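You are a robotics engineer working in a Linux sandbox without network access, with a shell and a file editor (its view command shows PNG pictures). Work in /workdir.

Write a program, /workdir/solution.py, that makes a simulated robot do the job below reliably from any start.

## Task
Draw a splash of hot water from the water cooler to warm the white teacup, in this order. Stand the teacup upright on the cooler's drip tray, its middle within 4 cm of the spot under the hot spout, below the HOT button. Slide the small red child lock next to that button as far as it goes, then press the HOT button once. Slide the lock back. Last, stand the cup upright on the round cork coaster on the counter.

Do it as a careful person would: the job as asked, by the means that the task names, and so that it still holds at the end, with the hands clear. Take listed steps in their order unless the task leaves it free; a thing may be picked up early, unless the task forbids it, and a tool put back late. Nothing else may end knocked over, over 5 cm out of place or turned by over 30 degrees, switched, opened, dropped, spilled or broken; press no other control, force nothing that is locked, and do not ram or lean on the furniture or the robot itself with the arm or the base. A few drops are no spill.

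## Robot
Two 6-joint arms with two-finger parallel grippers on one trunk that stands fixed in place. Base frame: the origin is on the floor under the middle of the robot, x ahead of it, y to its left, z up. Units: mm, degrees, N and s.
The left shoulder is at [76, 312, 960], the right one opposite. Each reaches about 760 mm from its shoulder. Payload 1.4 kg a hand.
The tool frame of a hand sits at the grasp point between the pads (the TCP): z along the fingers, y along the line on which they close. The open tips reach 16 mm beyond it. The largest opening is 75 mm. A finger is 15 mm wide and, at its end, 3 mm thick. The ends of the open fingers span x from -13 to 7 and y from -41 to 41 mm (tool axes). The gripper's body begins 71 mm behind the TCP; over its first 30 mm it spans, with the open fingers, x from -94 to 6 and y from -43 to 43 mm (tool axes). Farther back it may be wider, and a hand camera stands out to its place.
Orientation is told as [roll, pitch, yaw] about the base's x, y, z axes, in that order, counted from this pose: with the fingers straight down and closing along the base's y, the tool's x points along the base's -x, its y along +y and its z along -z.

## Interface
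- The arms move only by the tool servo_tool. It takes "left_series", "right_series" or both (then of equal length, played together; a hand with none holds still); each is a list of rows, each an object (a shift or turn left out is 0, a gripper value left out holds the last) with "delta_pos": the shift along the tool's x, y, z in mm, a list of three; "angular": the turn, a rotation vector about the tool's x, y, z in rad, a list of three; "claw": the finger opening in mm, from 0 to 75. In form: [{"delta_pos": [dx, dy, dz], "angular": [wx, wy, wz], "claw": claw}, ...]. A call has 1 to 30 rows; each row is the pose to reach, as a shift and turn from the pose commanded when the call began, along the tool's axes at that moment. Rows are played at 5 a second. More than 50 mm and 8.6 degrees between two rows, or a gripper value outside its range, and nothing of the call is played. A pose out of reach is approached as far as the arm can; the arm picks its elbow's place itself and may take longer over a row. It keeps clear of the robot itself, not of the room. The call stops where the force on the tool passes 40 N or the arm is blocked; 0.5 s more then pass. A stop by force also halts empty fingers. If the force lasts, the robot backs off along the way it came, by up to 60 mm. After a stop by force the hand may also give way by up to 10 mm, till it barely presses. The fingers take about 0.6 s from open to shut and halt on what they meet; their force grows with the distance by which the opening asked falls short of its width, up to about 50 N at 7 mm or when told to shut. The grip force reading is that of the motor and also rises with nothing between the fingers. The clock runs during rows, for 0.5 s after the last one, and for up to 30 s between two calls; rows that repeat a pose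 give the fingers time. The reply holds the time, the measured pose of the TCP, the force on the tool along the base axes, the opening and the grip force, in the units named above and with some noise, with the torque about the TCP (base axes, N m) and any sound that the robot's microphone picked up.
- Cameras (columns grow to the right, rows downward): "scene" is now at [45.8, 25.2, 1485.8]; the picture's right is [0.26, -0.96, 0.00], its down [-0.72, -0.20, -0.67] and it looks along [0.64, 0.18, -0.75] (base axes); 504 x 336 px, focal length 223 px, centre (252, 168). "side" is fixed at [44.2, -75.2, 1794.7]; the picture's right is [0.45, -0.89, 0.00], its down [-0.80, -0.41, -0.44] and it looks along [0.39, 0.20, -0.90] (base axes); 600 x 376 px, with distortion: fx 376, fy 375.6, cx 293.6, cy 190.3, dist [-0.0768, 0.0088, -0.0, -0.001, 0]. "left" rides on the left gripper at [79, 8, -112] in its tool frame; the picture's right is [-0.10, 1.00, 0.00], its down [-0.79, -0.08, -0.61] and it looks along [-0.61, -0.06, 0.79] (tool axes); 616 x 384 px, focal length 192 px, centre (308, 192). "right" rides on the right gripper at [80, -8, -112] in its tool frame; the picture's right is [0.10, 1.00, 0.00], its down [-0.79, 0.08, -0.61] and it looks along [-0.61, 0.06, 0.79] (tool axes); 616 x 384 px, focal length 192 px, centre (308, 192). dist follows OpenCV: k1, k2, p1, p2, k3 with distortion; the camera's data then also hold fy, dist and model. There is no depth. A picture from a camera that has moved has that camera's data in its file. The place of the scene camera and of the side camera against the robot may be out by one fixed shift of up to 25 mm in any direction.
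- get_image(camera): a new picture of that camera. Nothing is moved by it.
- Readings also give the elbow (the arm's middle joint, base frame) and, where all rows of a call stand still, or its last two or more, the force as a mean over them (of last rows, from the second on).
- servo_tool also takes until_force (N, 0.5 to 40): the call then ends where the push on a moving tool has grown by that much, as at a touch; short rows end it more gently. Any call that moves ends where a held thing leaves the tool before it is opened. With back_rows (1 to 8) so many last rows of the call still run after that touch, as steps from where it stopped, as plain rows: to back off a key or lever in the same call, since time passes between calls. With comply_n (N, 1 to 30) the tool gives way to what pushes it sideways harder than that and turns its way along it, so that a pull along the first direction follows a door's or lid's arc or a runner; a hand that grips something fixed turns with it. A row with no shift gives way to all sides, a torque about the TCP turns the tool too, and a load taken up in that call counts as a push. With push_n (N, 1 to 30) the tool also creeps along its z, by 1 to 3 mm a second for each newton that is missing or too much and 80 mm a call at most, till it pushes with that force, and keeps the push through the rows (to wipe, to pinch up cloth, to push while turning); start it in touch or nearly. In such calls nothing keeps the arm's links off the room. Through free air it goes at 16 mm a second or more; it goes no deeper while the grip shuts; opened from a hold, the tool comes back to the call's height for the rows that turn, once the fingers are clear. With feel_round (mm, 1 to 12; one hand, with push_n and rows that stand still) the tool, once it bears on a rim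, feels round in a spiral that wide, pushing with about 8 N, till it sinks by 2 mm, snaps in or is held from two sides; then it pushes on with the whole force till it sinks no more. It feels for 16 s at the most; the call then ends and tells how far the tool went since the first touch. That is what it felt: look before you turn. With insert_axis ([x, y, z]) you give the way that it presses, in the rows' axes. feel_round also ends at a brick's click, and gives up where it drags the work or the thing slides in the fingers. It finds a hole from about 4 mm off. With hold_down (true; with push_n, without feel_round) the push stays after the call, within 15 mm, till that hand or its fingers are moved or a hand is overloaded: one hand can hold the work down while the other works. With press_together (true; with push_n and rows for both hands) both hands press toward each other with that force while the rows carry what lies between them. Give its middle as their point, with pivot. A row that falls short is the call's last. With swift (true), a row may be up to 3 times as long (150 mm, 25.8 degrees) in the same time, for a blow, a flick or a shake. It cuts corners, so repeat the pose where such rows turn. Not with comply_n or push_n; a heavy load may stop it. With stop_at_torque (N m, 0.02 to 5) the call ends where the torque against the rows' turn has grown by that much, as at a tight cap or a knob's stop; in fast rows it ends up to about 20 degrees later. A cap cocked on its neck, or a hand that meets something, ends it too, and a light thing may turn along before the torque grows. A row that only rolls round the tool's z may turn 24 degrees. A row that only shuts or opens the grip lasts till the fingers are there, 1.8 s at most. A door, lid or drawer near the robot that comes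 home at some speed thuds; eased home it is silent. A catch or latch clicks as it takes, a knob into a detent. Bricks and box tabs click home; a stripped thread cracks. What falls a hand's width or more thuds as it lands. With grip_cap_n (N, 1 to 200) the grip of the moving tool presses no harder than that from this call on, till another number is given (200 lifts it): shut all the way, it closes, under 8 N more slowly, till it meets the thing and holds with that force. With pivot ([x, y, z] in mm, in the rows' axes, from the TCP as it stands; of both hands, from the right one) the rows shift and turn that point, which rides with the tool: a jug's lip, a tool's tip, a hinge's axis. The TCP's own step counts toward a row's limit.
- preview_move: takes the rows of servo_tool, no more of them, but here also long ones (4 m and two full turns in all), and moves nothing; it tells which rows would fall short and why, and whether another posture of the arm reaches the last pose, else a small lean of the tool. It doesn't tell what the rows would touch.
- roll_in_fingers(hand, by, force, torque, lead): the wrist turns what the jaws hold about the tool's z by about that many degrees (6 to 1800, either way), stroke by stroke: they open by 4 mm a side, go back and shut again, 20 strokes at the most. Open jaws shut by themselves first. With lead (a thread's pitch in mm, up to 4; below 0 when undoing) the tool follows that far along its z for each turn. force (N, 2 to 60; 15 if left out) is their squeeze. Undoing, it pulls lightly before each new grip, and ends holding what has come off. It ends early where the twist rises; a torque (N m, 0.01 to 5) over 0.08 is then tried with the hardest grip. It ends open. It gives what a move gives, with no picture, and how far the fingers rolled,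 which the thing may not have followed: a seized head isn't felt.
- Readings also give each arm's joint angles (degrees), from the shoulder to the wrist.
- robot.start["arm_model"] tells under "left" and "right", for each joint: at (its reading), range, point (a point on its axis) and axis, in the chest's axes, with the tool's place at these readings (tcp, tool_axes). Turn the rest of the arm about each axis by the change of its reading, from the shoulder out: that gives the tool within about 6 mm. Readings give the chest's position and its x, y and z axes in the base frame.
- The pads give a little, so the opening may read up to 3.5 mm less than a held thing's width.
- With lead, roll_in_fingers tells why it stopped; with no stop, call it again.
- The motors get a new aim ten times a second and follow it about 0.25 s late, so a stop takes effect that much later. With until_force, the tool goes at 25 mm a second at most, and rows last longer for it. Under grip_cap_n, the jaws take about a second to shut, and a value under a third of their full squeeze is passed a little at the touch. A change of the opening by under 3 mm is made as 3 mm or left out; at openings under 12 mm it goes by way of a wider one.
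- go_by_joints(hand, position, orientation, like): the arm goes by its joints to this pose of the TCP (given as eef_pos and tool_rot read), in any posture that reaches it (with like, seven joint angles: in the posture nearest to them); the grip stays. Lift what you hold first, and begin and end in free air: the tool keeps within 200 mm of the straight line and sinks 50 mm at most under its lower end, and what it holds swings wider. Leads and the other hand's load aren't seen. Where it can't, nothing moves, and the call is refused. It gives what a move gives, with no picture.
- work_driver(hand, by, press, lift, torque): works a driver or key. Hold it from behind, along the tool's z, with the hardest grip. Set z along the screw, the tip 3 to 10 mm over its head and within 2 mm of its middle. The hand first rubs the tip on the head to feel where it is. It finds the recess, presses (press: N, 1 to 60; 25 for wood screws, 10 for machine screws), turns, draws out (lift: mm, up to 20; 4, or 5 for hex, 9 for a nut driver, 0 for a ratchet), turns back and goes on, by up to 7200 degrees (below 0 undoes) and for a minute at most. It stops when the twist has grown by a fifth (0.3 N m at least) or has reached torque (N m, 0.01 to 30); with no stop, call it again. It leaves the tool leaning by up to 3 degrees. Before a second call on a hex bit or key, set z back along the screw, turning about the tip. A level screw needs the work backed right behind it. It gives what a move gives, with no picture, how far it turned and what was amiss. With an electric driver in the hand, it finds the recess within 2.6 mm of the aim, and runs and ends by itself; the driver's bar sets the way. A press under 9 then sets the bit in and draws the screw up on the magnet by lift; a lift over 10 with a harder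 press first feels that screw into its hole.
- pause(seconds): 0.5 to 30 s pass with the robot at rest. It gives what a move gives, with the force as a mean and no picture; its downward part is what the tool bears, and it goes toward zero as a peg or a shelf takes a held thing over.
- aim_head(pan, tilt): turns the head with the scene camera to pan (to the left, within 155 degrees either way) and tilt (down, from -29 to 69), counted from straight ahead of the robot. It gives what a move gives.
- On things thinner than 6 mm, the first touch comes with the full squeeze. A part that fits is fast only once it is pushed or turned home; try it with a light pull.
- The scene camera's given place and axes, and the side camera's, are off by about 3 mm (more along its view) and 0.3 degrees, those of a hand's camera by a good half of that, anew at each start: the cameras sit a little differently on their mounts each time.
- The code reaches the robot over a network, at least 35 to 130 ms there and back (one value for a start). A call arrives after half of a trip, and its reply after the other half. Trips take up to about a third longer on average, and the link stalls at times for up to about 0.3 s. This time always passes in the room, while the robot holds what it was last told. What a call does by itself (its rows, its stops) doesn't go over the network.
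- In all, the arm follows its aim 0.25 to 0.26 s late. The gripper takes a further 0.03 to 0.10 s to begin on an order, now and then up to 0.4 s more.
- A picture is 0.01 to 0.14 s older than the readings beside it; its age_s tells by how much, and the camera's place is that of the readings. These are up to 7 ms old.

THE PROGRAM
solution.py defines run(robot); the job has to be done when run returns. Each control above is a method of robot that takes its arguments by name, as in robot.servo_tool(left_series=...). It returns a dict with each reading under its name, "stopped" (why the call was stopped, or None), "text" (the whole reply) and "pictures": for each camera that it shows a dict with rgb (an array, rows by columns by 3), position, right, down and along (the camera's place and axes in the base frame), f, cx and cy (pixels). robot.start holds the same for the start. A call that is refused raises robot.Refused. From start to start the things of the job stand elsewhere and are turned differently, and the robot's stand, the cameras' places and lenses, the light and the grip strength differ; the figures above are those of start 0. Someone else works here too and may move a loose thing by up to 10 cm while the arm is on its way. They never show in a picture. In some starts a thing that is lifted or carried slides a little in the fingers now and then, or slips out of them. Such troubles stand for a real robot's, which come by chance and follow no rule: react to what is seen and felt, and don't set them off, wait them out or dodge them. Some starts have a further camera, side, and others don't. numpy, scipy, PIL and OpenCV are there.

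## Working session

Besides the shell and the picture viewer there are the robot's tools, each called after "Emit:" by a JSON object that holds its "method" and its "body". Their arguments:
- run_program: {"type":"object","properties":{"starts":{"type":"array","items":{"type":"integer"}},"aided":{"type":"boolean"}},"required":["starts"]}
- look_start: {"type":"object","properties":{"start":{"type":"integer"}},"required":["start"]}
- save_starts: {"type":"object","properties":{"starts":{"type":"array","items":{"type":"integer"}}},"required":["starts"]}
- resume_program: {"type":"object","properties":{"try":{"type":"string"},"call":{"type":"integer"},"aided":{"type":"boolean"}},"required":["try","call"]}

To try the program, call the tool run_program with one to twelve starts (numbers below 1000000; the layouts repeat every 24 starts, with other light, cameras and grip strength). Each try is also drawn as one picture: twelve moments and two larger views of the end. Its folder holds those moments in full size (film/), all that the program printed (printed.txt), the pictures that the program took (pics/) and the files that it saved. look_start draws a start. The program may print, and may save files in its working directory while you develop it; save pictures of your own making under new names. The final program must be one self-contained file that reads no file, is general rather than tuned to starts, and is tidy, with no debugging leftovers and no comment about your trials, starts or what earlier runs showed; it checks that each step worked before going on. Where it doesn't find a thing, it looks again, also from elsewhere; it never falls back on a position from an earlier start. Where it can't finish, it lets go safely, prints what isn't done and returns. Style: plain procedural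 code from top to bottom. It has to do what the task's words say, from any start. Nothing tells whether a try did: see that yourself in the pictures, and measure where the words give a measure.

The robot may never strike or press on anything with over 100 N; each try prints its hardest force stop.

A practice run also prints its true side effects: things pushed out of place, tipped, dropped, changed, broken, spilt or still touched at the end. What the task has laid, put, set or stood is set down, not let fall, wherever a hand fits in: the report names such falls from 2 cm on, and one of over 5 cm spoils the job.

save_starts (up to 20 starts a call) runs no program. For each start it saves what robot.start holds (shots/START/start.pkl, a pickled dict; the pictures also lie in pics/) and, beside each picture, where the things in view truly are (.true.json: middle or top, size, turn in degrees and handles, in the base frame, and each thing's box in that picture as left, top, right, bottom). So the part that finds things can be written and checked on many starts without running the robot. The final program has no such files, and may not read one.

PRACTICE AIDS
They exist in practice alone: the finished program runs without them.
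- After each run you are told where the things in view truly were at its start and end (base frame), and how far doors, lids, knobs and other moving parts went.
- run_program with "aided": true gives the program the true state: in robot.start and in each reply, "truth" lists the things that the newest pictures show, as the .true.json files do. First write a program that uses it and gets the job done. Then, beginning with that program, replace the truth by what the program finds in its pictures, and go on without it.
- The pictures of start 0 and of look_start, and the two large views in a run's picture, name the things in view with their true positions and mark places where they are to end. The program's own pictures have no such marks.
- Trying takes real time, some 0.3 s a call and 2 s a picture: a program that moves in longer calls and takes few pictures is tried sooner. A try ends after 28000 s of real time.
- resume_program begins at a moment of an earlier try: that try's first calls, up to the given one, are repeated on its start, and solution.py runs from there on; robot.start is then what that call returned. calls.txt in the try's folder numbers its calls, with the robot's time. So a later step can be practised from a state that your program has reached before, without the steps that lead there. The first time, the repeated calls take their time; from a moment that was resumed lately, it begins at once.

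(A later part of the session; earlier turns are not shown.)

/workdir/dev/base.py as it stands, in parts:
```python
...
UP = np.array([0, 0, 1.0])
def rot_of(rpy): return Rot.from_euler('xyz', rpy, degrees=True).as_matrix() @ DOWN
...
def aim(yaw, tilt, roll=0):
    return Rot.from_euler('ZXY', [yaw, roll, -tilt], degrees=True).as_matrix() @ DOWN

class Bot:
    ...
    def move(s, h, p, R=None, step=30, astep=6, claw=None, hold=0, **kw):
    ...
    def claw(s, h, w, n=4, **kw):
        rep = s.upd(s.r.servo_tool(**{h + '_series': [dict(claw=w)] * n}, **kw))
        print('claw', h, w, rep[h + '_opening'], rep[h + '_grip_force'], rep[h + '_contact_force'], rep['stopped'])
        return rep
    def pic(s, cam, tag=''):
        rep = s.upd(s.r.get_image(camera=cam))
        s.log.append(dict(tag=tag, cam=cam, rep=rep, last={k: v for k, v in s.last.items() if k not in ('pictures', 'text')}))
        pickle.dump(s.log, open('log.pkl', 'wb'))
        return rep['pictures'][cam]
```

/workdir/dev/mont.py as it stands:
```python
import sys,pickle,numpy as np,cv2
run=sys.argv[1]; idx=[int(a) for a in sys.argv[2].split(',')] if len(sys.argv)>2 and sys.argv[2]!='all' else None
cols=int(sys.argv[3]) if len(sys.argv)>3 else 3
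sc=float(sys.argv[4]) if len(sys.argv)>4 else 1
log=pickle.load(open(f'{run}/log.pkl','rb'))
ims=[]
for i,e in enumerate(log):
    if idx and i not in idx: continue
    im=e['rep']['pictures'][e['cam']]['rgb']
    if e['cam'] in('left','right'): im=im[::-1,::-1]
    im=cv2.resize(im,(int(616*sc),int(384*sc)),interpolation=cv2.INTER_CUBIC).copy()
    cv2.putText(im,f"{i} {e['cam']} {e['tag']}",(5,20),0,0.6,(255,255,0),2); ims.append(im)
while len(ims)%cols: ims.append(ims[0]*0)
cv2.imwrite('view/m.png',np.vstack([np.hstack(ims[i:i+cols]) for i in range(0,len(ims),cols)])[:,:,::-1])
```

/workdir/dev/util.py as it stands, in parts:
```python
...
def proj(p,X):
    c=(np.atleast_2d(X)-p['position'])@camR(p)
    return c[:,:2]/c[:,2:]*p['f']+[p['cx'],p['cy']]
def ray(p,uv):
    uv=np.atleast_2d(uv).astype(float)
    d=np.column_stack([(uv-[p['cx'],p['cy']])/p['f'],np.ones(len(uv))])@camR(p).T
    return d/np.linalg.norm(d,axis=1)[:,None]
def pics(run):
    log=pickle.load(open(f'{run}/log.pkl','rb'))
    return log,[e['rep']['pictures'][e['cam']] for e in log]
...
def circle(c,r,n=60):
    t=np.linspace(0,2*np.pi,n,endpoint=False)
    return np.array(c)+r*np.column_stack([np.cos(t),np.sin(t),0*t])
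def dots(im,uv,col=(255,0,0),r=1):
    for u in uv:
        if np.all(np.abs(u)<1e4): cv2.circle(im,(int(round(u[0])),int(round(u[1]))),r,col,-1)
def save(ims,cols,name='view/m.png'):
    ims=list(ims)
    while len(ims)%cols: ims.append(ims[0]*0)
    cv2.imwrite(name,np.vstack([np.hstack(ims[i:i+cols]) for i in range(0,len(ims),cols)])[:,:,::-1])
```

View /workdir/view/m.png

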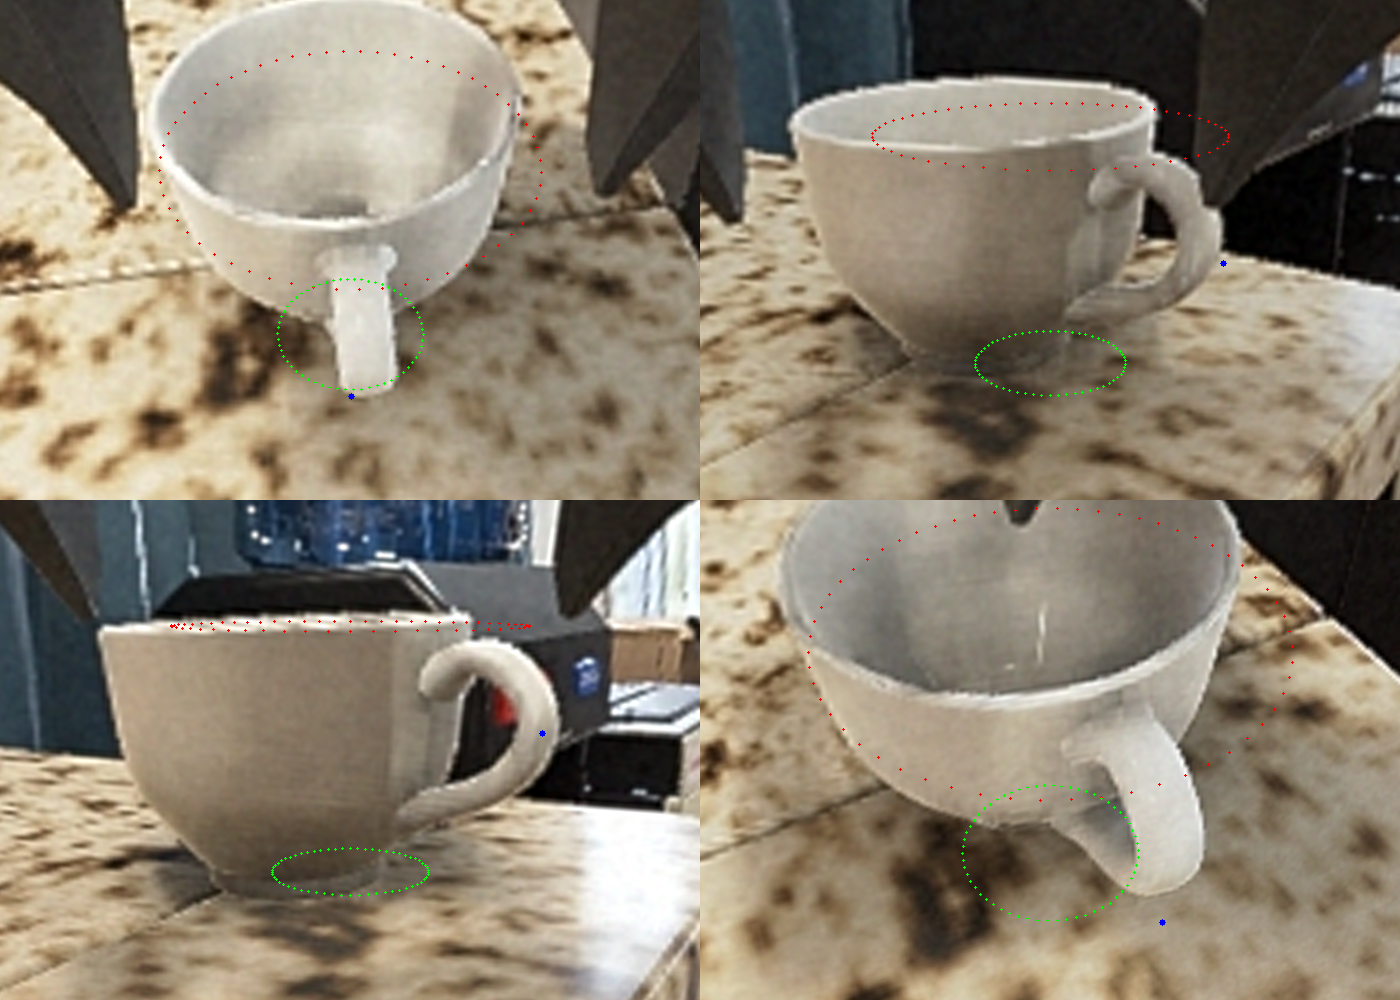

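```bash
cd /workdir; cat >> dev/base.py <<'E'

def arm_joints(hand, p, R):
    base = np.array([60, 300 if hand == 'left' else -300, 960.])
    W = np.array(p, float) + R @ [-43.6, 0, -166.5] - base
    az = np.arctan2(W[1], W[0]); u = np.array([np.cos(az), np.sin(az), 0]); n = np.cross(UP, u)
    x, z = R[:, 0], R[:, 2]
    phi = np.arctan2(z @ u, z[2]) % (2 * np.pi)
    w = np.sin(phi) * u + np.cos(phi) * UP
    j4 = W - 74 * w; r, h = j4 @ u - 20, j4[2]
    d = np.hypot(r, h); c = (d * d - 264 ** 2 - 252.3 ** 2) / (2 * 264 * 252.3)
    if c > 1: return None
    bend = np.arccos(max(c, -1))
    q2 = np.arctan2(r, h) - np.arctan2(252.3 * np.sin(bend), 264 + 252.3 * np.cos(bend))
    q3 = bend + np.radians(13.76)
    a5 = np.cross(n, w)
    q6 = np.arctan2(x @ np.cross(z, a5), x @ a5)
    s = 1 if hand == 'right' else -1
    return np.degrees([s * az, q2, q3, phi - q2 - q3, np.pi / 2 - s * np.arcsin(z @ n), s * q6])
E
python3 - <<'E'
import sys; sys.path.insert(0,'dev')
from base import *
np.set_printoptions(precision=1,suppress=True)
print(arm_joints('right',[400,-60,850],aim(-10,45)),'[45.2, 21.4, 0.0, 116.8, 12.5, 125.5, 45.5]')
print(arm_joints('left',[330,370,990],aim(-50,60)),'[-40.4, -3.3, 0.0, 115.6, 68.9, 30.1, -91.1]')
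for a in [('right',[330,-80,1030],aim(0,80)),('left',[260,110,1060],aim(-75,55)),('left',[290,130,1050],aim(-70,50)),('left',[300,80,1050],aim(-80,50)),('right',[490,-115,900],aim(0,70)),('right',[490,-115,900],aim(0,80)),('right',[490,-115,900],aim(0,90)),('right',[490,-115,900],aim(0,80)@Rot.from_euler('z',90,degrees=True).as_matrix()),('right',[490,-115,900],aim(0,80)@Rot.from_euler('z',-90,degrees=True).as_matrix()),('right',[585,-221,650],aim(0,45)),('right',[585,-271,650],aim(0,45)),('right',[400,240,960],aim(58,45)),('right',[400,240,1020],aim(58,45)),('right',[400,240,1020],aim(58,55))]:
    print(a[0],a[1],arm_joints(*a))
E
```

```text
[ 45.1  21.3 117.1  11.9 125.4  45.4] [45.2, 21.4, 0.0, 116.8, 12.5, 125.5, 45.5]
[-40.6  -3.5 116.1  68.4  30.  -91.1] [-40.4, -3.3, 0.0, 115.6, 68.9, 30.1, -91.1]
right [330, -80, 1030] [ 62.7 -17.6 140.6 -12.  151.   18.6]
left [260, 110, 1060] [ 25.7 -28.7 120.2  45.6  51.6 -33.7]
left [290, 130, 1050] [ 21.3 -23.1 116.4  48.5  54.9 -36.2]
left [300, 80, 1050] [ 28.7 -13.2 109.5  47.   53.3 -38.7]
right [490, -115, 900] [ 32.7  18.1 132.4 -37.1 120.5  12.4]
right [490, -115, 900] [ 34.1  23.5 138.6 -60.1 123.5   6.7]
right [490, -115, 900] [ 35.1  33.  141.3 -84.3 125.1   0. ]
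right [490, -115, 900] [ 28.   31.4 146.  -76.1 117.5  95.3]
right [490, -115, 900] [ 40.7  35.5 133.6 -66.  129.9 -81.5]
right [585, -221, 650] [ 10.2  66.2  96.1 -26.8  97.2   7.3]
right [585, -271, 650] [  3.8  65.6  98.1 -28.6  92.7   2.7]
right [400, 240, 960] None
right [400, 240, 1020] None
right [400, 240, 1020] [57.8 49.9 39.2 35.9 89.8 -0.1]
```

```bash
cd /workdir; cat > dev/e2.py <<'E'
def run(robot):
    b = Bot(robot)
    T = {t['name']: t for t in robot.start['truth']}
    hot = np.array(T['water cooler hot button']['handles'][0]); lock = np.array(T['water cooler child lock']['handles'][0])
    def go(h, p, R, tag=None, cam=None):
        b.move(h, p, R); b.move(h, p, R)
        if tag is not None: b.pic(cam or h, tag)
    go('right', [380, -200, 850], aim(0, 30))
    for d, yaw, tilt in [([-100, 0, -50], 0, 45), ([-60, 30, -50], 0, 50), ([-60, 65, -30], 0, 60), ([-40, 65, 0], 0, 75), ([-40, 65, 0], -25, 70), ([-35, 65, 0], 45, 75), ([-120, 0, -100], 10, 50), ([-100, -40, -200], 0, 55), ([0, -40, -210], 0, 50), ([-120, 0, -100], 10, 50)]:
        go('right', hot + d, aim(yaw, tilt), str((d, yaw, tilt)))
    go('right', [380, -120, 1040], aim(25, 80))
    go('left', [270, 350, 1060], aim(0, 30))
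    go('left', [270, 60, 1090], aim(-65, 55), 'grip')
    b.claw('right', 0); b.pic('left', 'shut'); b.pic('right', 'shut')
    go('right', [380, -120, 1040], aim(25, 80) @ Rot.from_euler('z', 90, degrees=True).as_matrix())
    b.pic('left', 'shut90'); b.claw('right', 75); b.pic('left', 'open90'); b.pic('scene')
E
cat dev/base.py dev/e2.py > solution.py
```

```text
(no output)
```

Emit:
{"method": "run_program", "body": {"starts": [1], "aided": true}}

```text
start 1: the program ran to its end; ended at 46 s after 48 calls; force stops 0; side effects: none; picture: runs/006_start1/film.png
truly, at the start (base frame, mm): teacup middle [379.0, 300.0, 941.0], turned 178.0 degrees; tray under the hot spout top [585.0, -180.0, 600.0], turned -90.0 degrees; water cooler child lock middle [512.0, -115.0, 900.0], slid to -0.0 (shut 0.0, open 22.0); water cooler hot button middle [516.0, -180.0, 900.0], slid to -0.0 (shut 0.0, open 3.0); cork coaster middle [469.0, 456.0, 913.0], turned 37.0 degrees; water cooler cold button middle [516.0, -300.0, 900.0], slid to -0.0 (shut 0.0, open 3.0); dishwasher start button middle [316.0, 731.0, 815.0], slid to -0.0 (shut 0.0, open 3.0); water bill envelope middle [510.0, 666.0, 911.0], turned 20.0 degrees; end cabinet drawer middle [518.0, 429.0, 776.0], slid to 0.0 (shut 0.0, open 420.0); power bill envelope middle [540.0, 686.0, 914.0], turned -10.0 degrees; dishwasher cancel button middle [316.0, 801.0, 815.0], slid to -0.0 (shut 0.0, open 3.0); empty five-gallon jug middle [690.0, -250.0, 1242.0], turned 0.0 degrees
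truly, at the end (base frame, mm): teacup middle [379.0, 300.0, 941.0], turned 178.0 degrees; tray under the hot spout top [585.0, -180.0, 600.0], turned -90.0 degrees; water cooler child lock middle [512.0, -115.0, 900.0], slid to -0.0 (shut 0.0, open 22.0); water cooler hot button middle [516.0, -180.0, 900.0], slid to -0.0 (shut 0.0, open 3.0); cork coaster middle [469.0, 456.0, 913.0], turned 37.0 degrees; water cooler cold button middle [516.0, -300.0, 900.0], slid to -0.0 (shut 0.0, open 3.0); empty five-gallon jug middle [690.0, -250.0, 1242.0], turned 0.0 degrees
truly, parts that move: water cooler child lock slides from 0 (shut) to 22 (open) mm: -0 at the start, -0 to -0 on the way, -0 at the end; water cooler hot button slides from 0 (shut) to 3 (open) mm: -0 at the start, -0 to -0 on the way, -0 at the end; water cooler cold button slides from 0 (shut) to 3 (open) mm: -0 at the start, -0 to -0 on the way, -0 at the end; dishwasher start button slides from 0 (shut) to 3 (open) mm: -0 at the start, -0 to -0 on the way, -0 at the end; end cabinet drawer slides from 0 (shut) to 420 (open) mm: 0 at the start, 0 to 0 on the way, 0 at the end; dishwasher cancel button slides from 0 (shut) to 3 (open) mm: -0 at the start, -0 to -0 on the way, -0 at the end; water cooler door turns from 0 (shut) to 100 (open) degrees: 0 at the start, 0 to 0 on the way, 0 at the end
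one q [14.1, 17.4, 0.0, 140.0, -50.2, 59.6, -8.7]
move right [ 393. -180.  800.] -> [ 402.5 -182.   801.3] aerr [-0.6 -0.7 -0.4] F [0.3, -0.8, 4.1] None q [22.9, 16.2, 0.0, 150.7, -36.7, 100.7, 8.1]
move right [ 393. -180.  800.] -> [ 389.5 -181.6  793.5] aerr [-0.5  1.2 -0.4] F [0.3, 0.1, -4.4] None q [23.7, 16.0, 0.0, 152.2, -36.1, 100.7, 9.1]
move right [ 413. -220.  700.] -> [ 413.2 -215.2  702.7] aerr [ 0.5 -0.5  1.1] F [-1.1, 1.1, 5.2] None q [18.7, 50.8, 0.0, 149.8, -74.9, 104.2, 10.6]
move right [ 413. -220.  700.] -> [ 413.7 -218.6  701. ] aerr [-0.1 -0.3  0.1] F [0.0, 0.7, 1.5] None q [18.6, 51.1, 0.0, 149.5, -74.5, 105.2, 10.8]
move right [ 513. -220.  690.] -> [ 514.4 -222.   688.6] aerr [ 0.3 -0.4 -1.1] F [-2.8, 0.7, 0.4] None q [12.6, 53.4, 0.0, 123.1, -46.1, 100.2, 9.0]
move right [ 513. -220.  690.] -> [ 512.1 -221.4  686.7] aerr [ 0.1  0.5 -0.1] F [-0.4, -0.1, -0.4] None q [12.5, 53.3, 0.0, 123.1, -45.3, 99.5, 8.3]
move right [ 393. -180.  800.] -> [ 396.5 -177.6  800.5] aerr [0.  0.2 0.5] F [4.3, 0.2, -2.5] None q [23.5, 15.4, 0.0, 151.2, -35.7, 99.9, 8.5]
move right [ 393. -180.  800.] -> [ 390.2 -180.8  798.2] aerr [-0.7  0.5  0.1] F [5.4, 0.1, -4.4] None q [23.8, 15.0, 0.0, 152.4, -35.9, 100.7, 8.6]
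move right [ 380 -120 1040] -> [ 377.5 -124.3 1038.7] aerr [ 0.3  0.1 -0.6] F [1.9, -0.1, -1.5] None q [32.3, -29.1, 0.0, 148.2, -19.0, 97.7, 1.7]
move right [ 380 -120 1040] -> [ 378.7 -120.2 1042.7] aerr [ 0.1 -0.4  0.1] F [-1.4, -2.1, -1.3] None q [32.7, -28.6, 0.0, 147.4, -19.1, 97.6, 1.3]
move left [ 270  350 1060] -> [ 269.5  349.2 1062.5] aerr [-0.3  0.2 -0.1] F [0.2, 3.3, 1.8] None q [-17.0, -26.0, 0.0, 107.3, 70.1, 81.3, -14.8]
move left [ 270  350 1060] -> [ 270.9  349.  1059.3] aerr [0.2 0.1 0.1] F [1.4, 2.8, 2.9] None q [-16.2, -26.3, 0.0, 108.3, 69.0, 82.2, -14.2]
move left [ 270   60 1090] -> [ 268.2   65.3 1083.8] aerr [0.6 0.2 0.9] F [-2.3, 1.4, -1.0] None q [40.3, -25.2, 0.0, 114.5, 38.7, 70.9, -14.5]
move left [ 270   60 1090] -> [ 272.    58.3 1092.4] aerr [-0.3 -0.3 -0.5] F [-3.4, 1.8, -5.2] None q [40.4, -23.6, 0.0, 112.1, 38.8, 69.7, -15.0]
claw right 0 0.0 36.2 [-1.6, -2.2, -1.8] None
move right [ 380 -120 1040] -> [ 382.  -118.5 1044. ] aerr [-0.2 -0.7  0.5] F [-3.3, 1.1, 0.0] None q [20.3, -25.0, 0.0, 156.0, -31.5, 84.9, 88.7]
move right [ 380 -120 1040] -> [ 380.9 -119.8 1039.2] aerr [-0.   0.1  0.2] F [0.8, 1.3, 1.9] None q [20.3, -25.1, 0.0, 156.6, -31.4, 85.2, 89.1]
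claw right 75 74.9 0.0 [-0.3, -0.3, 0.1] None
```

```bash
cd /workdir; python3 dev/mont.py runs/006_start1 0,3,4,5,8,10,11,12,13,14 2
```

```text
(no output)
```

View /workdir/view/m.png

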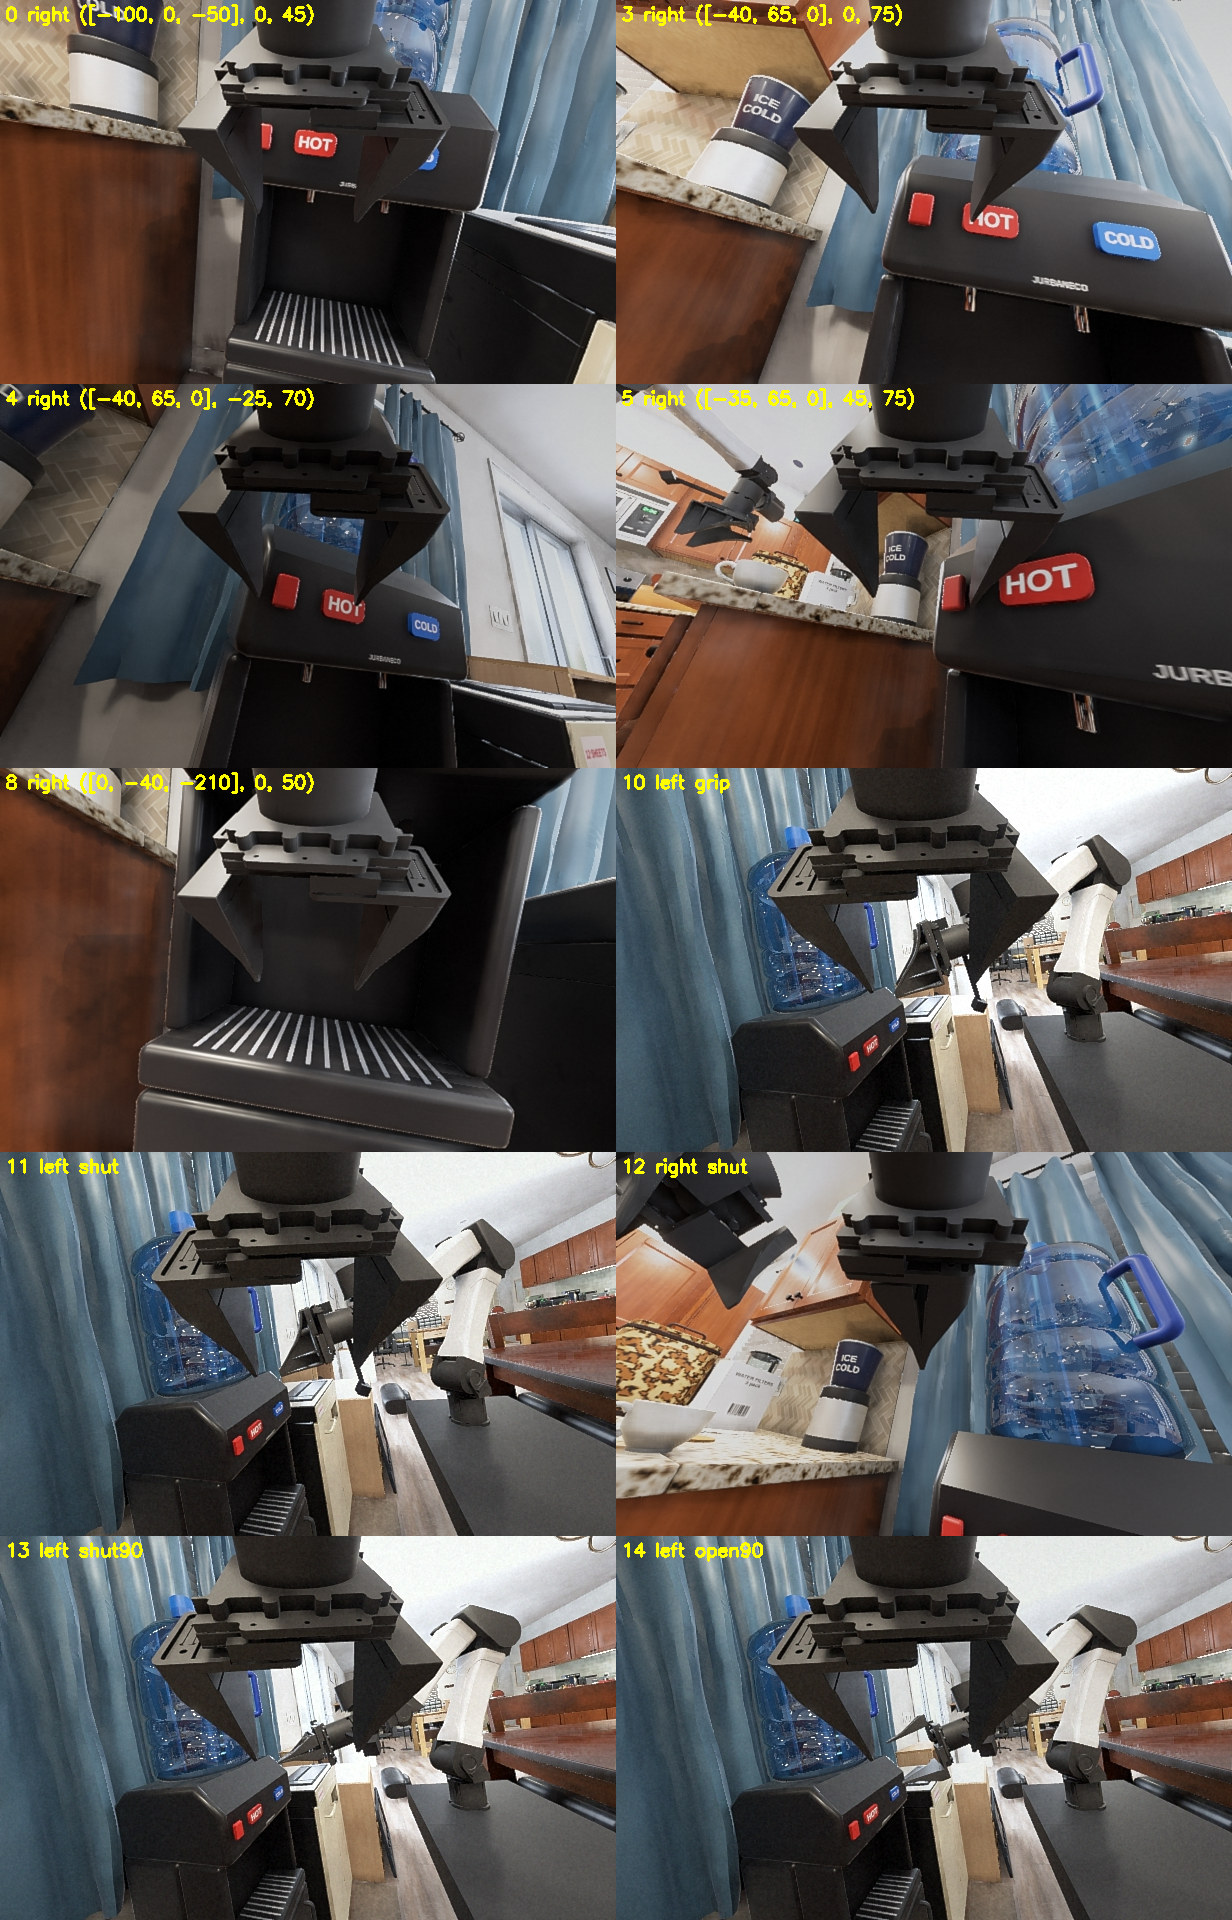

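```bash
cd /workdir; python3 - <<'E'
import sys; sys.path.insert(0,'dev')
from util import *
from base import rot_of
log,P=pics('runs/006_start1')
ims=[]
for i,ax in ((11,0),(14,1)):
    p=np.array(log[i]['last']['right_eef_pos']);R=rot_of(log[i]['last']['right_tool_rot'])
    # orthographic rectification on the tool plane
    s=4
    zz,xx=np.meshgrid(np.arange(40,-160,-1/s),np.arange(-125,125,1/s))
    L=np.zeros(zz.shape+(3,));L[...,2]=zz;L[...,ax]=xx
    uv=proj(P[i],p+L.reshape(-1,3)@R.T).reshape(zz.shape+(2,)).astype(np.float32)
    im=cv2.remap(P[i]['rgb'],uv[...,0],uv[...,1],cv2.INTER_CUBIC)
    im=(255*(im/255.)**0.6).astype(np.uint8)
    for z in range(40,-160,-20):
        for x in range(-120,125,20):
            cv2.circle(im,((40-z)*s,(x+125)*s),4 if (x==0 and z==0) else 2,(255,0,0),-1)
    ims.append(im)
save(ims,2)
E
```

```text
(no output)
```

View /workdir/view/m.png

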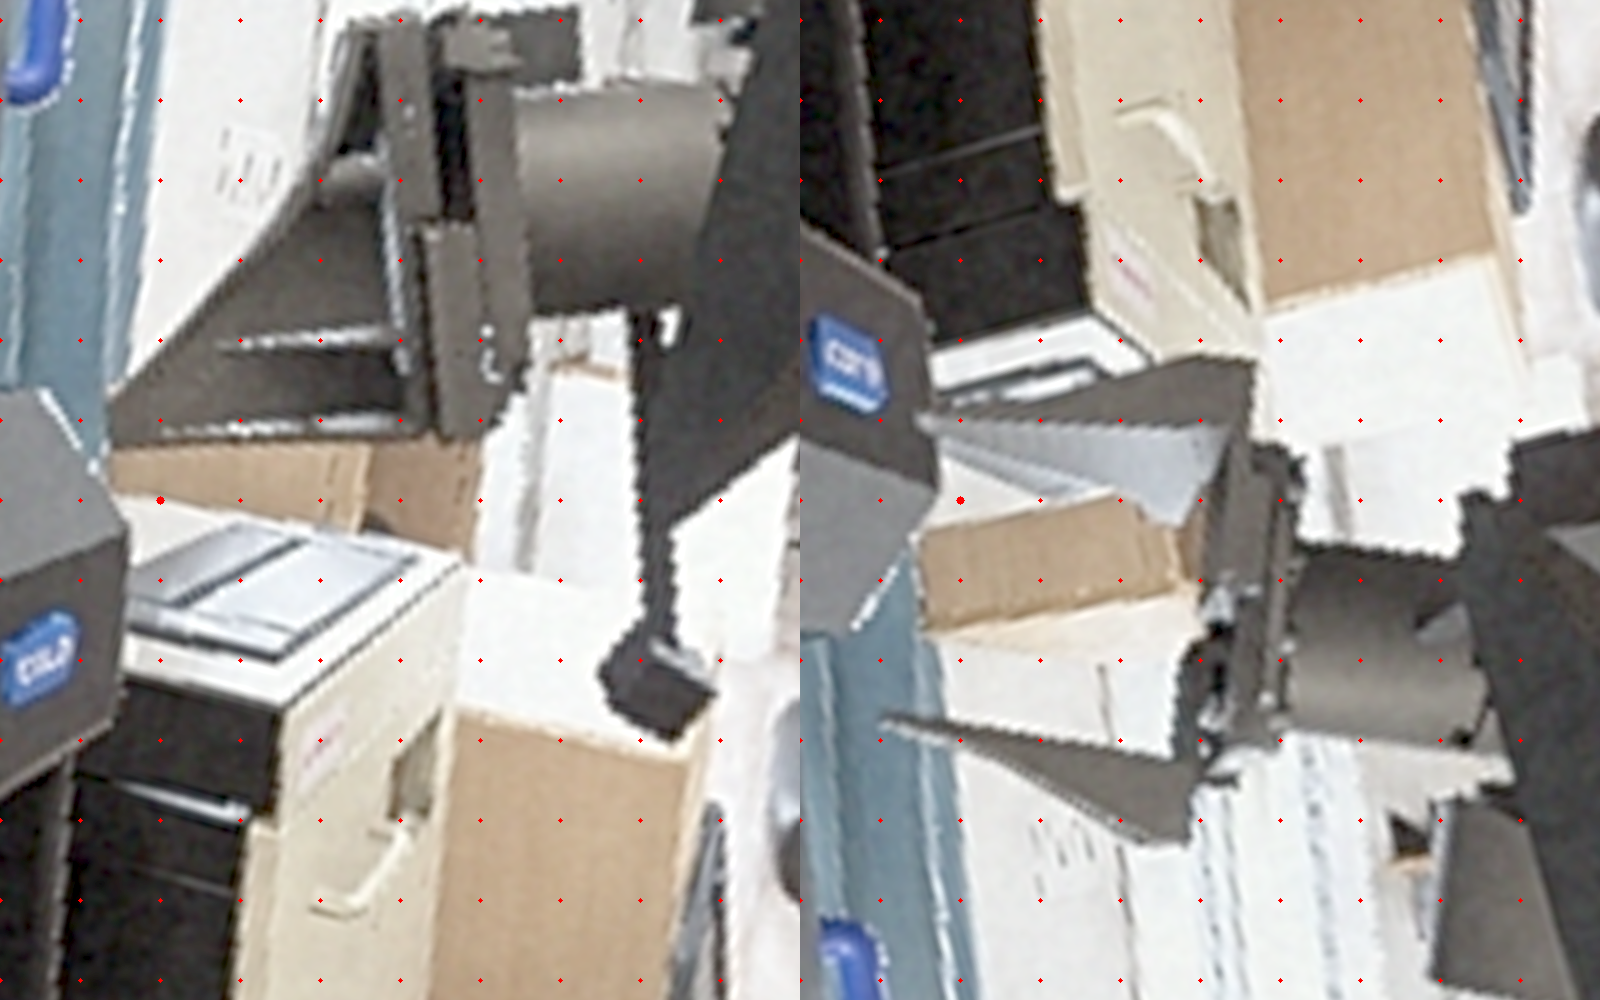

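```bash
cd /workdir; cat > dev/sc_err.py <<'E'
import sys,json; sys.path.insert(0,'dev')
from util import *
from scipy.optimize import least_squares
np.set_printoptions(precision=1,suppress=True)
def truth(s): return {x['name']:x for x in json.load(open(f'shots/{s}/pics/000_scene.true.json'))['things']}
def start(s): return pickle.load(open(f'shots/{s}/start.pkl','rb'))
def true_cam(s):
    p=dict(start(s)['pictures']['scene']);T=truth(s)
    X=[];U=[]
    for n in('cork coaster','water cooler child lock','water cooler hot button','water cooler cold button','dishwasher start button','dishwasher cancel button'):
        if n in T and 'box' in T[n]:
            b=T[n]['box']
            if n=='water cooler hot button' and b[2]-b[0]<10: continue
            X.append(T[n]['centre']);U.append([(b[0]+b[2])/2,(b[1]+b[3])/2])
    X=np.array(X);U=np.array(U)
    return p,X,U
if __name__=='__main__':
  for s in range(24):
    p,X,U=true_cam(s)
    d=ray(p,U); Y=p['position']+d*((X[:,2]-p['position'][2])/d[:,2])[:,None]
    print(s,[(Y-X)[i,:2] for i in range(len(X))])
E
python3 dev/sc_err.py
```

```text
0 [array([-6.7, 10.8]), array([-4.3, 17.7]), array([-4.1, 18. ]), array([-4.1,  7.7])]
1 [array([13.4, 11.3]), array([17.1, 15.7]), array([15.5, 14.7]), array([15.6,  8.1])]
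2 [array([ 1.5, 14.6]), array([ 1.4, 15.2]), array([ 0.7, 16.1]), array([ 3.6, 16.3])]
3 [array([-14.5,  -7.1]), array([-13.8, -13.8]), array([-13.7, -13.7]), array([-13.2,  -4.8]), array([-13.9,  -5.6])]
4 [array([10.8, 19.8]), array([11.8, 14.7]), array([12.2, 13.3]), array([ 8.3, 27.3])]
5 [array([-8.5, -7.7]), array([ -4. , -12.2]), array([ -4.8, -10.3])]
6 [array([18.9,  8.3]), array([18.6,  7.9]), array([18.3,  5.9])]
7 [array([17. , -6.8]), array([20.1, -9.2]), array([ 22.2, -10.4])]
8 [array([11. ,  2.1]), array([14. ,  2.8]), array([11.9,  4.4])]
9 [array([17.6, -1.1]), array([18.1, -4.9]), array([15.5, -6.5]), array([20.7,  3.2])]
10 [array([8.9, 3.3]), array([16.7,  3.7]), array([18.6,  2.2])]
11 [array([0.3, 5.6]), array([ 7. , 11.7]), array([ 5.1, 12.8])]
12 [array([-15.5,  12.8]), array([-15. ,  10.9]), array([-15.9,  12.1]), array([-16.4,  15.6])]
13 [array([13.8, 13. ]), array([21.4, 12.7]), array([21.3, 13. ])]
14 [array([-2.4, 12.5]), array([1. , 9.7]), array([2.3, 9. ])]
15 [array([-10.6, -20.6]), array([ -6.6, -15. ]), array([ -7.9, -14.5])]
16 [array([-17.2,   7.2]), array([-8. ,  5.4]), array([-8.8,  5. ]), array([-9.5,  2.7]), array([-18.3,   4.9])]
17 [array([ 0.2, 24.1]), array([ 5.7, 17.1]), array([ 2.3, 16.6]), array([-0., 31.]), array([-1.3, 30.2])]
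18 [array([16.2,  7.3]), array([15.1,  8.2]), array([12.6,  7.3]), array([18. ,  9.8])]
19 [array([-15.9,  -2.2]), array([-13.8,  -6. ]), array([-16.5,  -6.9]), array([-15.6,  -2.6]), array([-15.1,  -0.6])]
20 [array([ 0.2, 15.2]), array([ 1.4, 14.6]), array([ 2.3, 14.7])]
21 [array([-15.5,   6.8]), array([-19.2,   3.7]), array([-19.8,   2.4])]
22 [array([ -1. , -19.2]), array([  4.7, -13.1]), array([  5.2, -11.9])]
23 [array([5.5, 2.3]), array([12.2,  3.2]), array([12.6,  3.7]), array([ 6.1, -1.4]), array([ 6.5, -1.4])]
```

```bash
cd /workdir; cat > dev/ba.py <<'E'
import sys; sys.path.insert(0,'dev')
from util import *
from scipy.optimize import least_squares
np.set_printoptions(precision=1,suppress=True,linewidth=150)
def blobs(mask,amin=20):
    cs,_=cv2.findContours(mask.astype(np.uint8),cv2.RETR_EXTERNAL,cv2.CHAIN_APPROX_NONE)
    out=[]
    for c in cs:
        h=cv2.convexHull(c);m=cv2.moments(h)
        if m['m00']>=amin: out.append((np.array([m['m10'],m['m01']])/m['m00'],m['m00'],h[:,0]))
    return out
def feats(p):
    f=p['rgb'].astype(float);r,g,b=f[...,0],f[...,1],f[...,2]
    red=(r>1.9*g)&(r>1.7*b)&(r>90)&(b>0.75*g); blue=(b>1.8*r)&(b>1.2*g)&(b>100)
    F={}
    for n,m,X in(('hot',red,[513,-180,900]),('lock',red,[507,-115,900]),('cold',blue,[513,-300,900])):
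        u=proj(p,X)[0];B=blobs(m)
        if B:
            c=min(B,key=lambda c:np.linalg.norm(c[0]-u))
            if np.linalg.norm(c[0]-u)<25: F[n]=c[0]
    gr=f.min(2).astype(np.uint8); th=cv2.morphologyEx(gr,cv2.MORPH_TOPHAT,np.ones((1,7),np.uint8))
    roi=np.zeros(gr.shape,np.uint8); cv2.fillConvexPoly(roi,proj(p,[[500,-100,600],[700,-100,600],[700,-380,600],[500,-380,600]]).astype(np.int32),1)
    n,lab,st,ce=cv2.connectedComponentsWithStats(((th>45)&(roi>0)).astype(np.uint8))
    bars=[]
    for k in range(1,n):
        if st[k,3]>=15:
            ys,xs=np.nonzero(lab==k);P=np.column_stack([xs,ys]).astype(float);c=P.mean(0);v=np.linalg.svd(P-c)[2][0];v*=np.sign(v[1]);t=(P-c)@v
            bars.append((c+v*t.min(),c+v*t.max()))
    bars.sort(key=lambda b:(b[0]+b[1])[0])
    return F,bars
if __name__=='__main__':
  V=[];ims=[]
  for run,idx in(('runs/005_start1',[1,2,3,6,7]),('runs/006_start1',[0,1,6,7,8,9])):
    log,P=pics(run)
    for i in idx:
        F,b=feats(P[i]);print(run,i,F,len(b));V.append((P[i],F,b))
        im=P[i]['rgb'].copy()
        dots(im,list(F.values()),(0,255,0),2);dots(im,[x for y in b for x in y],(255,0,0),1);ims.append(im[::-1,::-1][60:,150:550])
  save(ims,4)
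  pickle.dump(V,open('dev/V.pkl','wb'))
E
python3 dev/ba.py
```

```text
runs/005_start1 1 {'hot': array([317.1, 242.4]), 'cold': array([191.6, 218.1])} 14
runs/005_start1 2 {'cold': array([188.9, 328.4])} 14
runs/005_start1 3 {} 14
runs/005_start1 6 {'lock': array([271.7, 230.5]), 'cold': array([148. , 211.4])} 14
runs/005_start1 7 {'hot': array([349.3, 249. ]), 'cold': array([284.7, 242.8])} 15
runs/006_start1 0 {'hot': array([300.4, 240.3]), 'lock': array([349.3, 246.3]), 'cold': array([184.6, 221.8])} 14
runs/006_start1 1 {'hot': array([270.4, 234.9]), 'lock': array([333.9, 243.7]), 'cold': array([150.7, 219.8])} 14
runs/006_start1 6 {'lock': array([326.2, 269.9]), 'cold': array([162.4, 269.1])} 15
runs/006_start1 7 {'cold': array([212.3, 332.4])} 14
runs/006_start1 8 {} 15
runs/006_start1 9 {'lock': array([326. , 267.2]), 'cold': array([162.3, 263.3])} 14
```

View /workdir/view/m.png

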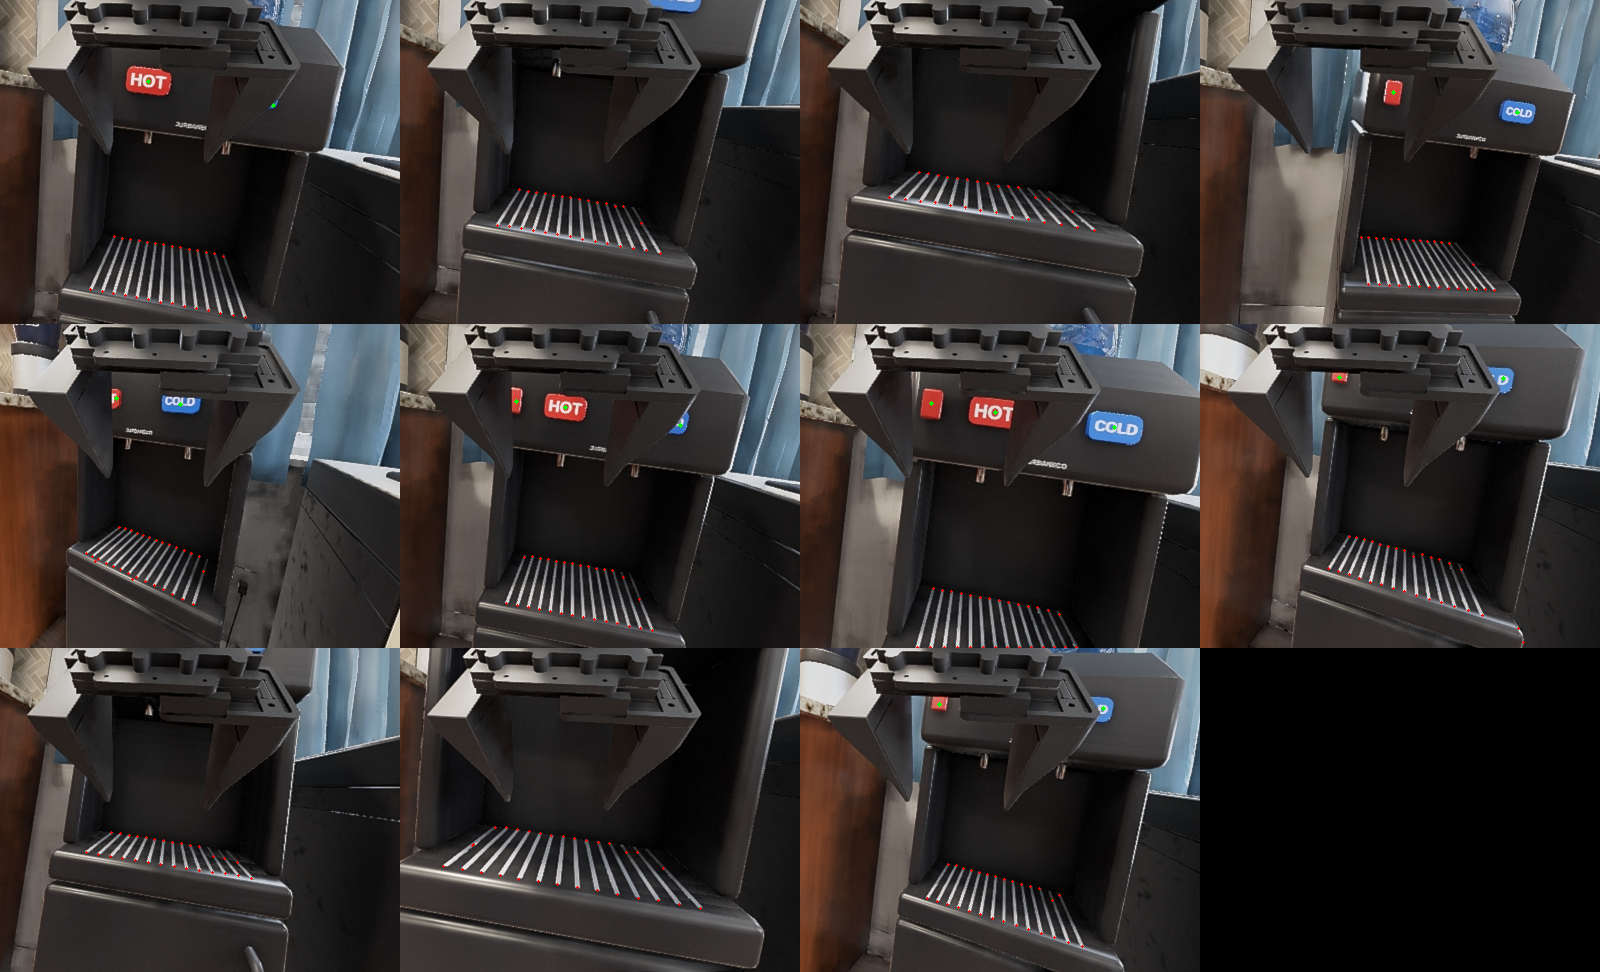

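```bash
cd /workdir; cat > dev/ba2.py <<'E'
import sys; sys.path.insert(0,'dev')
from util import *
from scipy.optimize import least_squares
np.set_printoptions(precision=1,suppress=True,linewidth=150)
V=pickle.load(open('dev/V.pkl','rb'))
use={0:['hot'],1:['cold'],3:['lock','cold'],5:['hot'],6:['lock','cold'],8:[],10:[]}
def moved(p,x):
    R=Rot.from_rotvec(np.radians(x[:3])).as_matrix()
    q=dict(p);q['position']=p['position']+x[3:6]
    for k in('right','down','along'): q[k]=R@p[k]
    return q
def res(x):
    r=[];x0,x1,w,lx=x[:4]
    for j,(i,names) in enumerate(use.items()):
        p,F,b=V[i];e=x[4+6*j:10+6*j];q=moved(p,e)
        M=dict(hot=[513,-180,900],cold=[513,-300,900],lock=[lx,-115,900])
        for n in names: r+=list(3*(proj(q,M[n])[0]-F[n]))
        for k,(near,far) in enumerate(b):
            y=-240+w*(k-6.5)
            if i!=6: r+=list(proj(q,[x0,y,600])[0]-near)
            r+=list(proj(q,[x1,y,600])[0]-far)
        r+=list(e[3:]/8)
    r.append((lx-507)/2)
    return np.array(r)
s=least_squares(res,np.r_[530,650,14,507,np.zeros(6*len(use))],loss='cauchy')
print(s.x[:4],np.median(np.abs(s.fun)));print(s.x[4:].reshape(-1,6))
Q={i:moved(V[i][0],s.x[4+6*j:10+6*j]) for j,i in enumerate(use)}
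pickle.dump(Q,open('dev/Q.pkl','wb'))
# front-plane rectification
def rect(q,f,a,b,s=2):
    A,B=np.meshgrid(np.arange(a[0],a[1],np.sign(a[1]-a[0])/s),np.arange(b[0],b[1],np.sign(b[1]-b[0])/s))
    uv=proj(q,f(A.ravel(),B.ravel())).reshape(A.shape+(2,)).astype(np.float32)
    im=cv2.remap(q['rgb'],uv[...,0],uv[...,1],cv2.INTER_CUBIC);im=(255*(im/255.)**0.55).astype(np.uint8)
    for u in range(0,im.shape[1],20*s):
        for v in range(0,im.shape[0],20*s): cv2.circle(im,(u,v),2 if (u%(100*s) or v%(100*s)) else 4,(255,255,0),-1)
    return im
ims=[rect(Q[5],lambda a,b:np.column_stack([518+0*a,a,b]),(-40,-440),(1000,500)),rect(Q[5],lambda a,b:np.column_stack([b,a,600+0*a]),(-40,-440),(900,400))]
save(ims,2)
E
python3 dev/ba2.py
```

```text
[530.2 644.3  17.  507.4] 0.17507756890465842
[[-3.2  0.7  0.3 -4.  -2.9  1.9]
 [-3.3  0.3  0.7 -5.  -3.  -0.1]
 [-3.8 -1.   0.9 -6.  -4.2 -3.1]
 [-3.2  0.2  0.3 -4.  -3.1  1.1]
 [-3.4  0.2  0.2 -6.1 -4.  -0.5]
 [-2.8  0.8  0.4 -4.6 -4.   1.8]
 [-3.2  0.3  0.3 -3.4 -6.6  1.1]]
```

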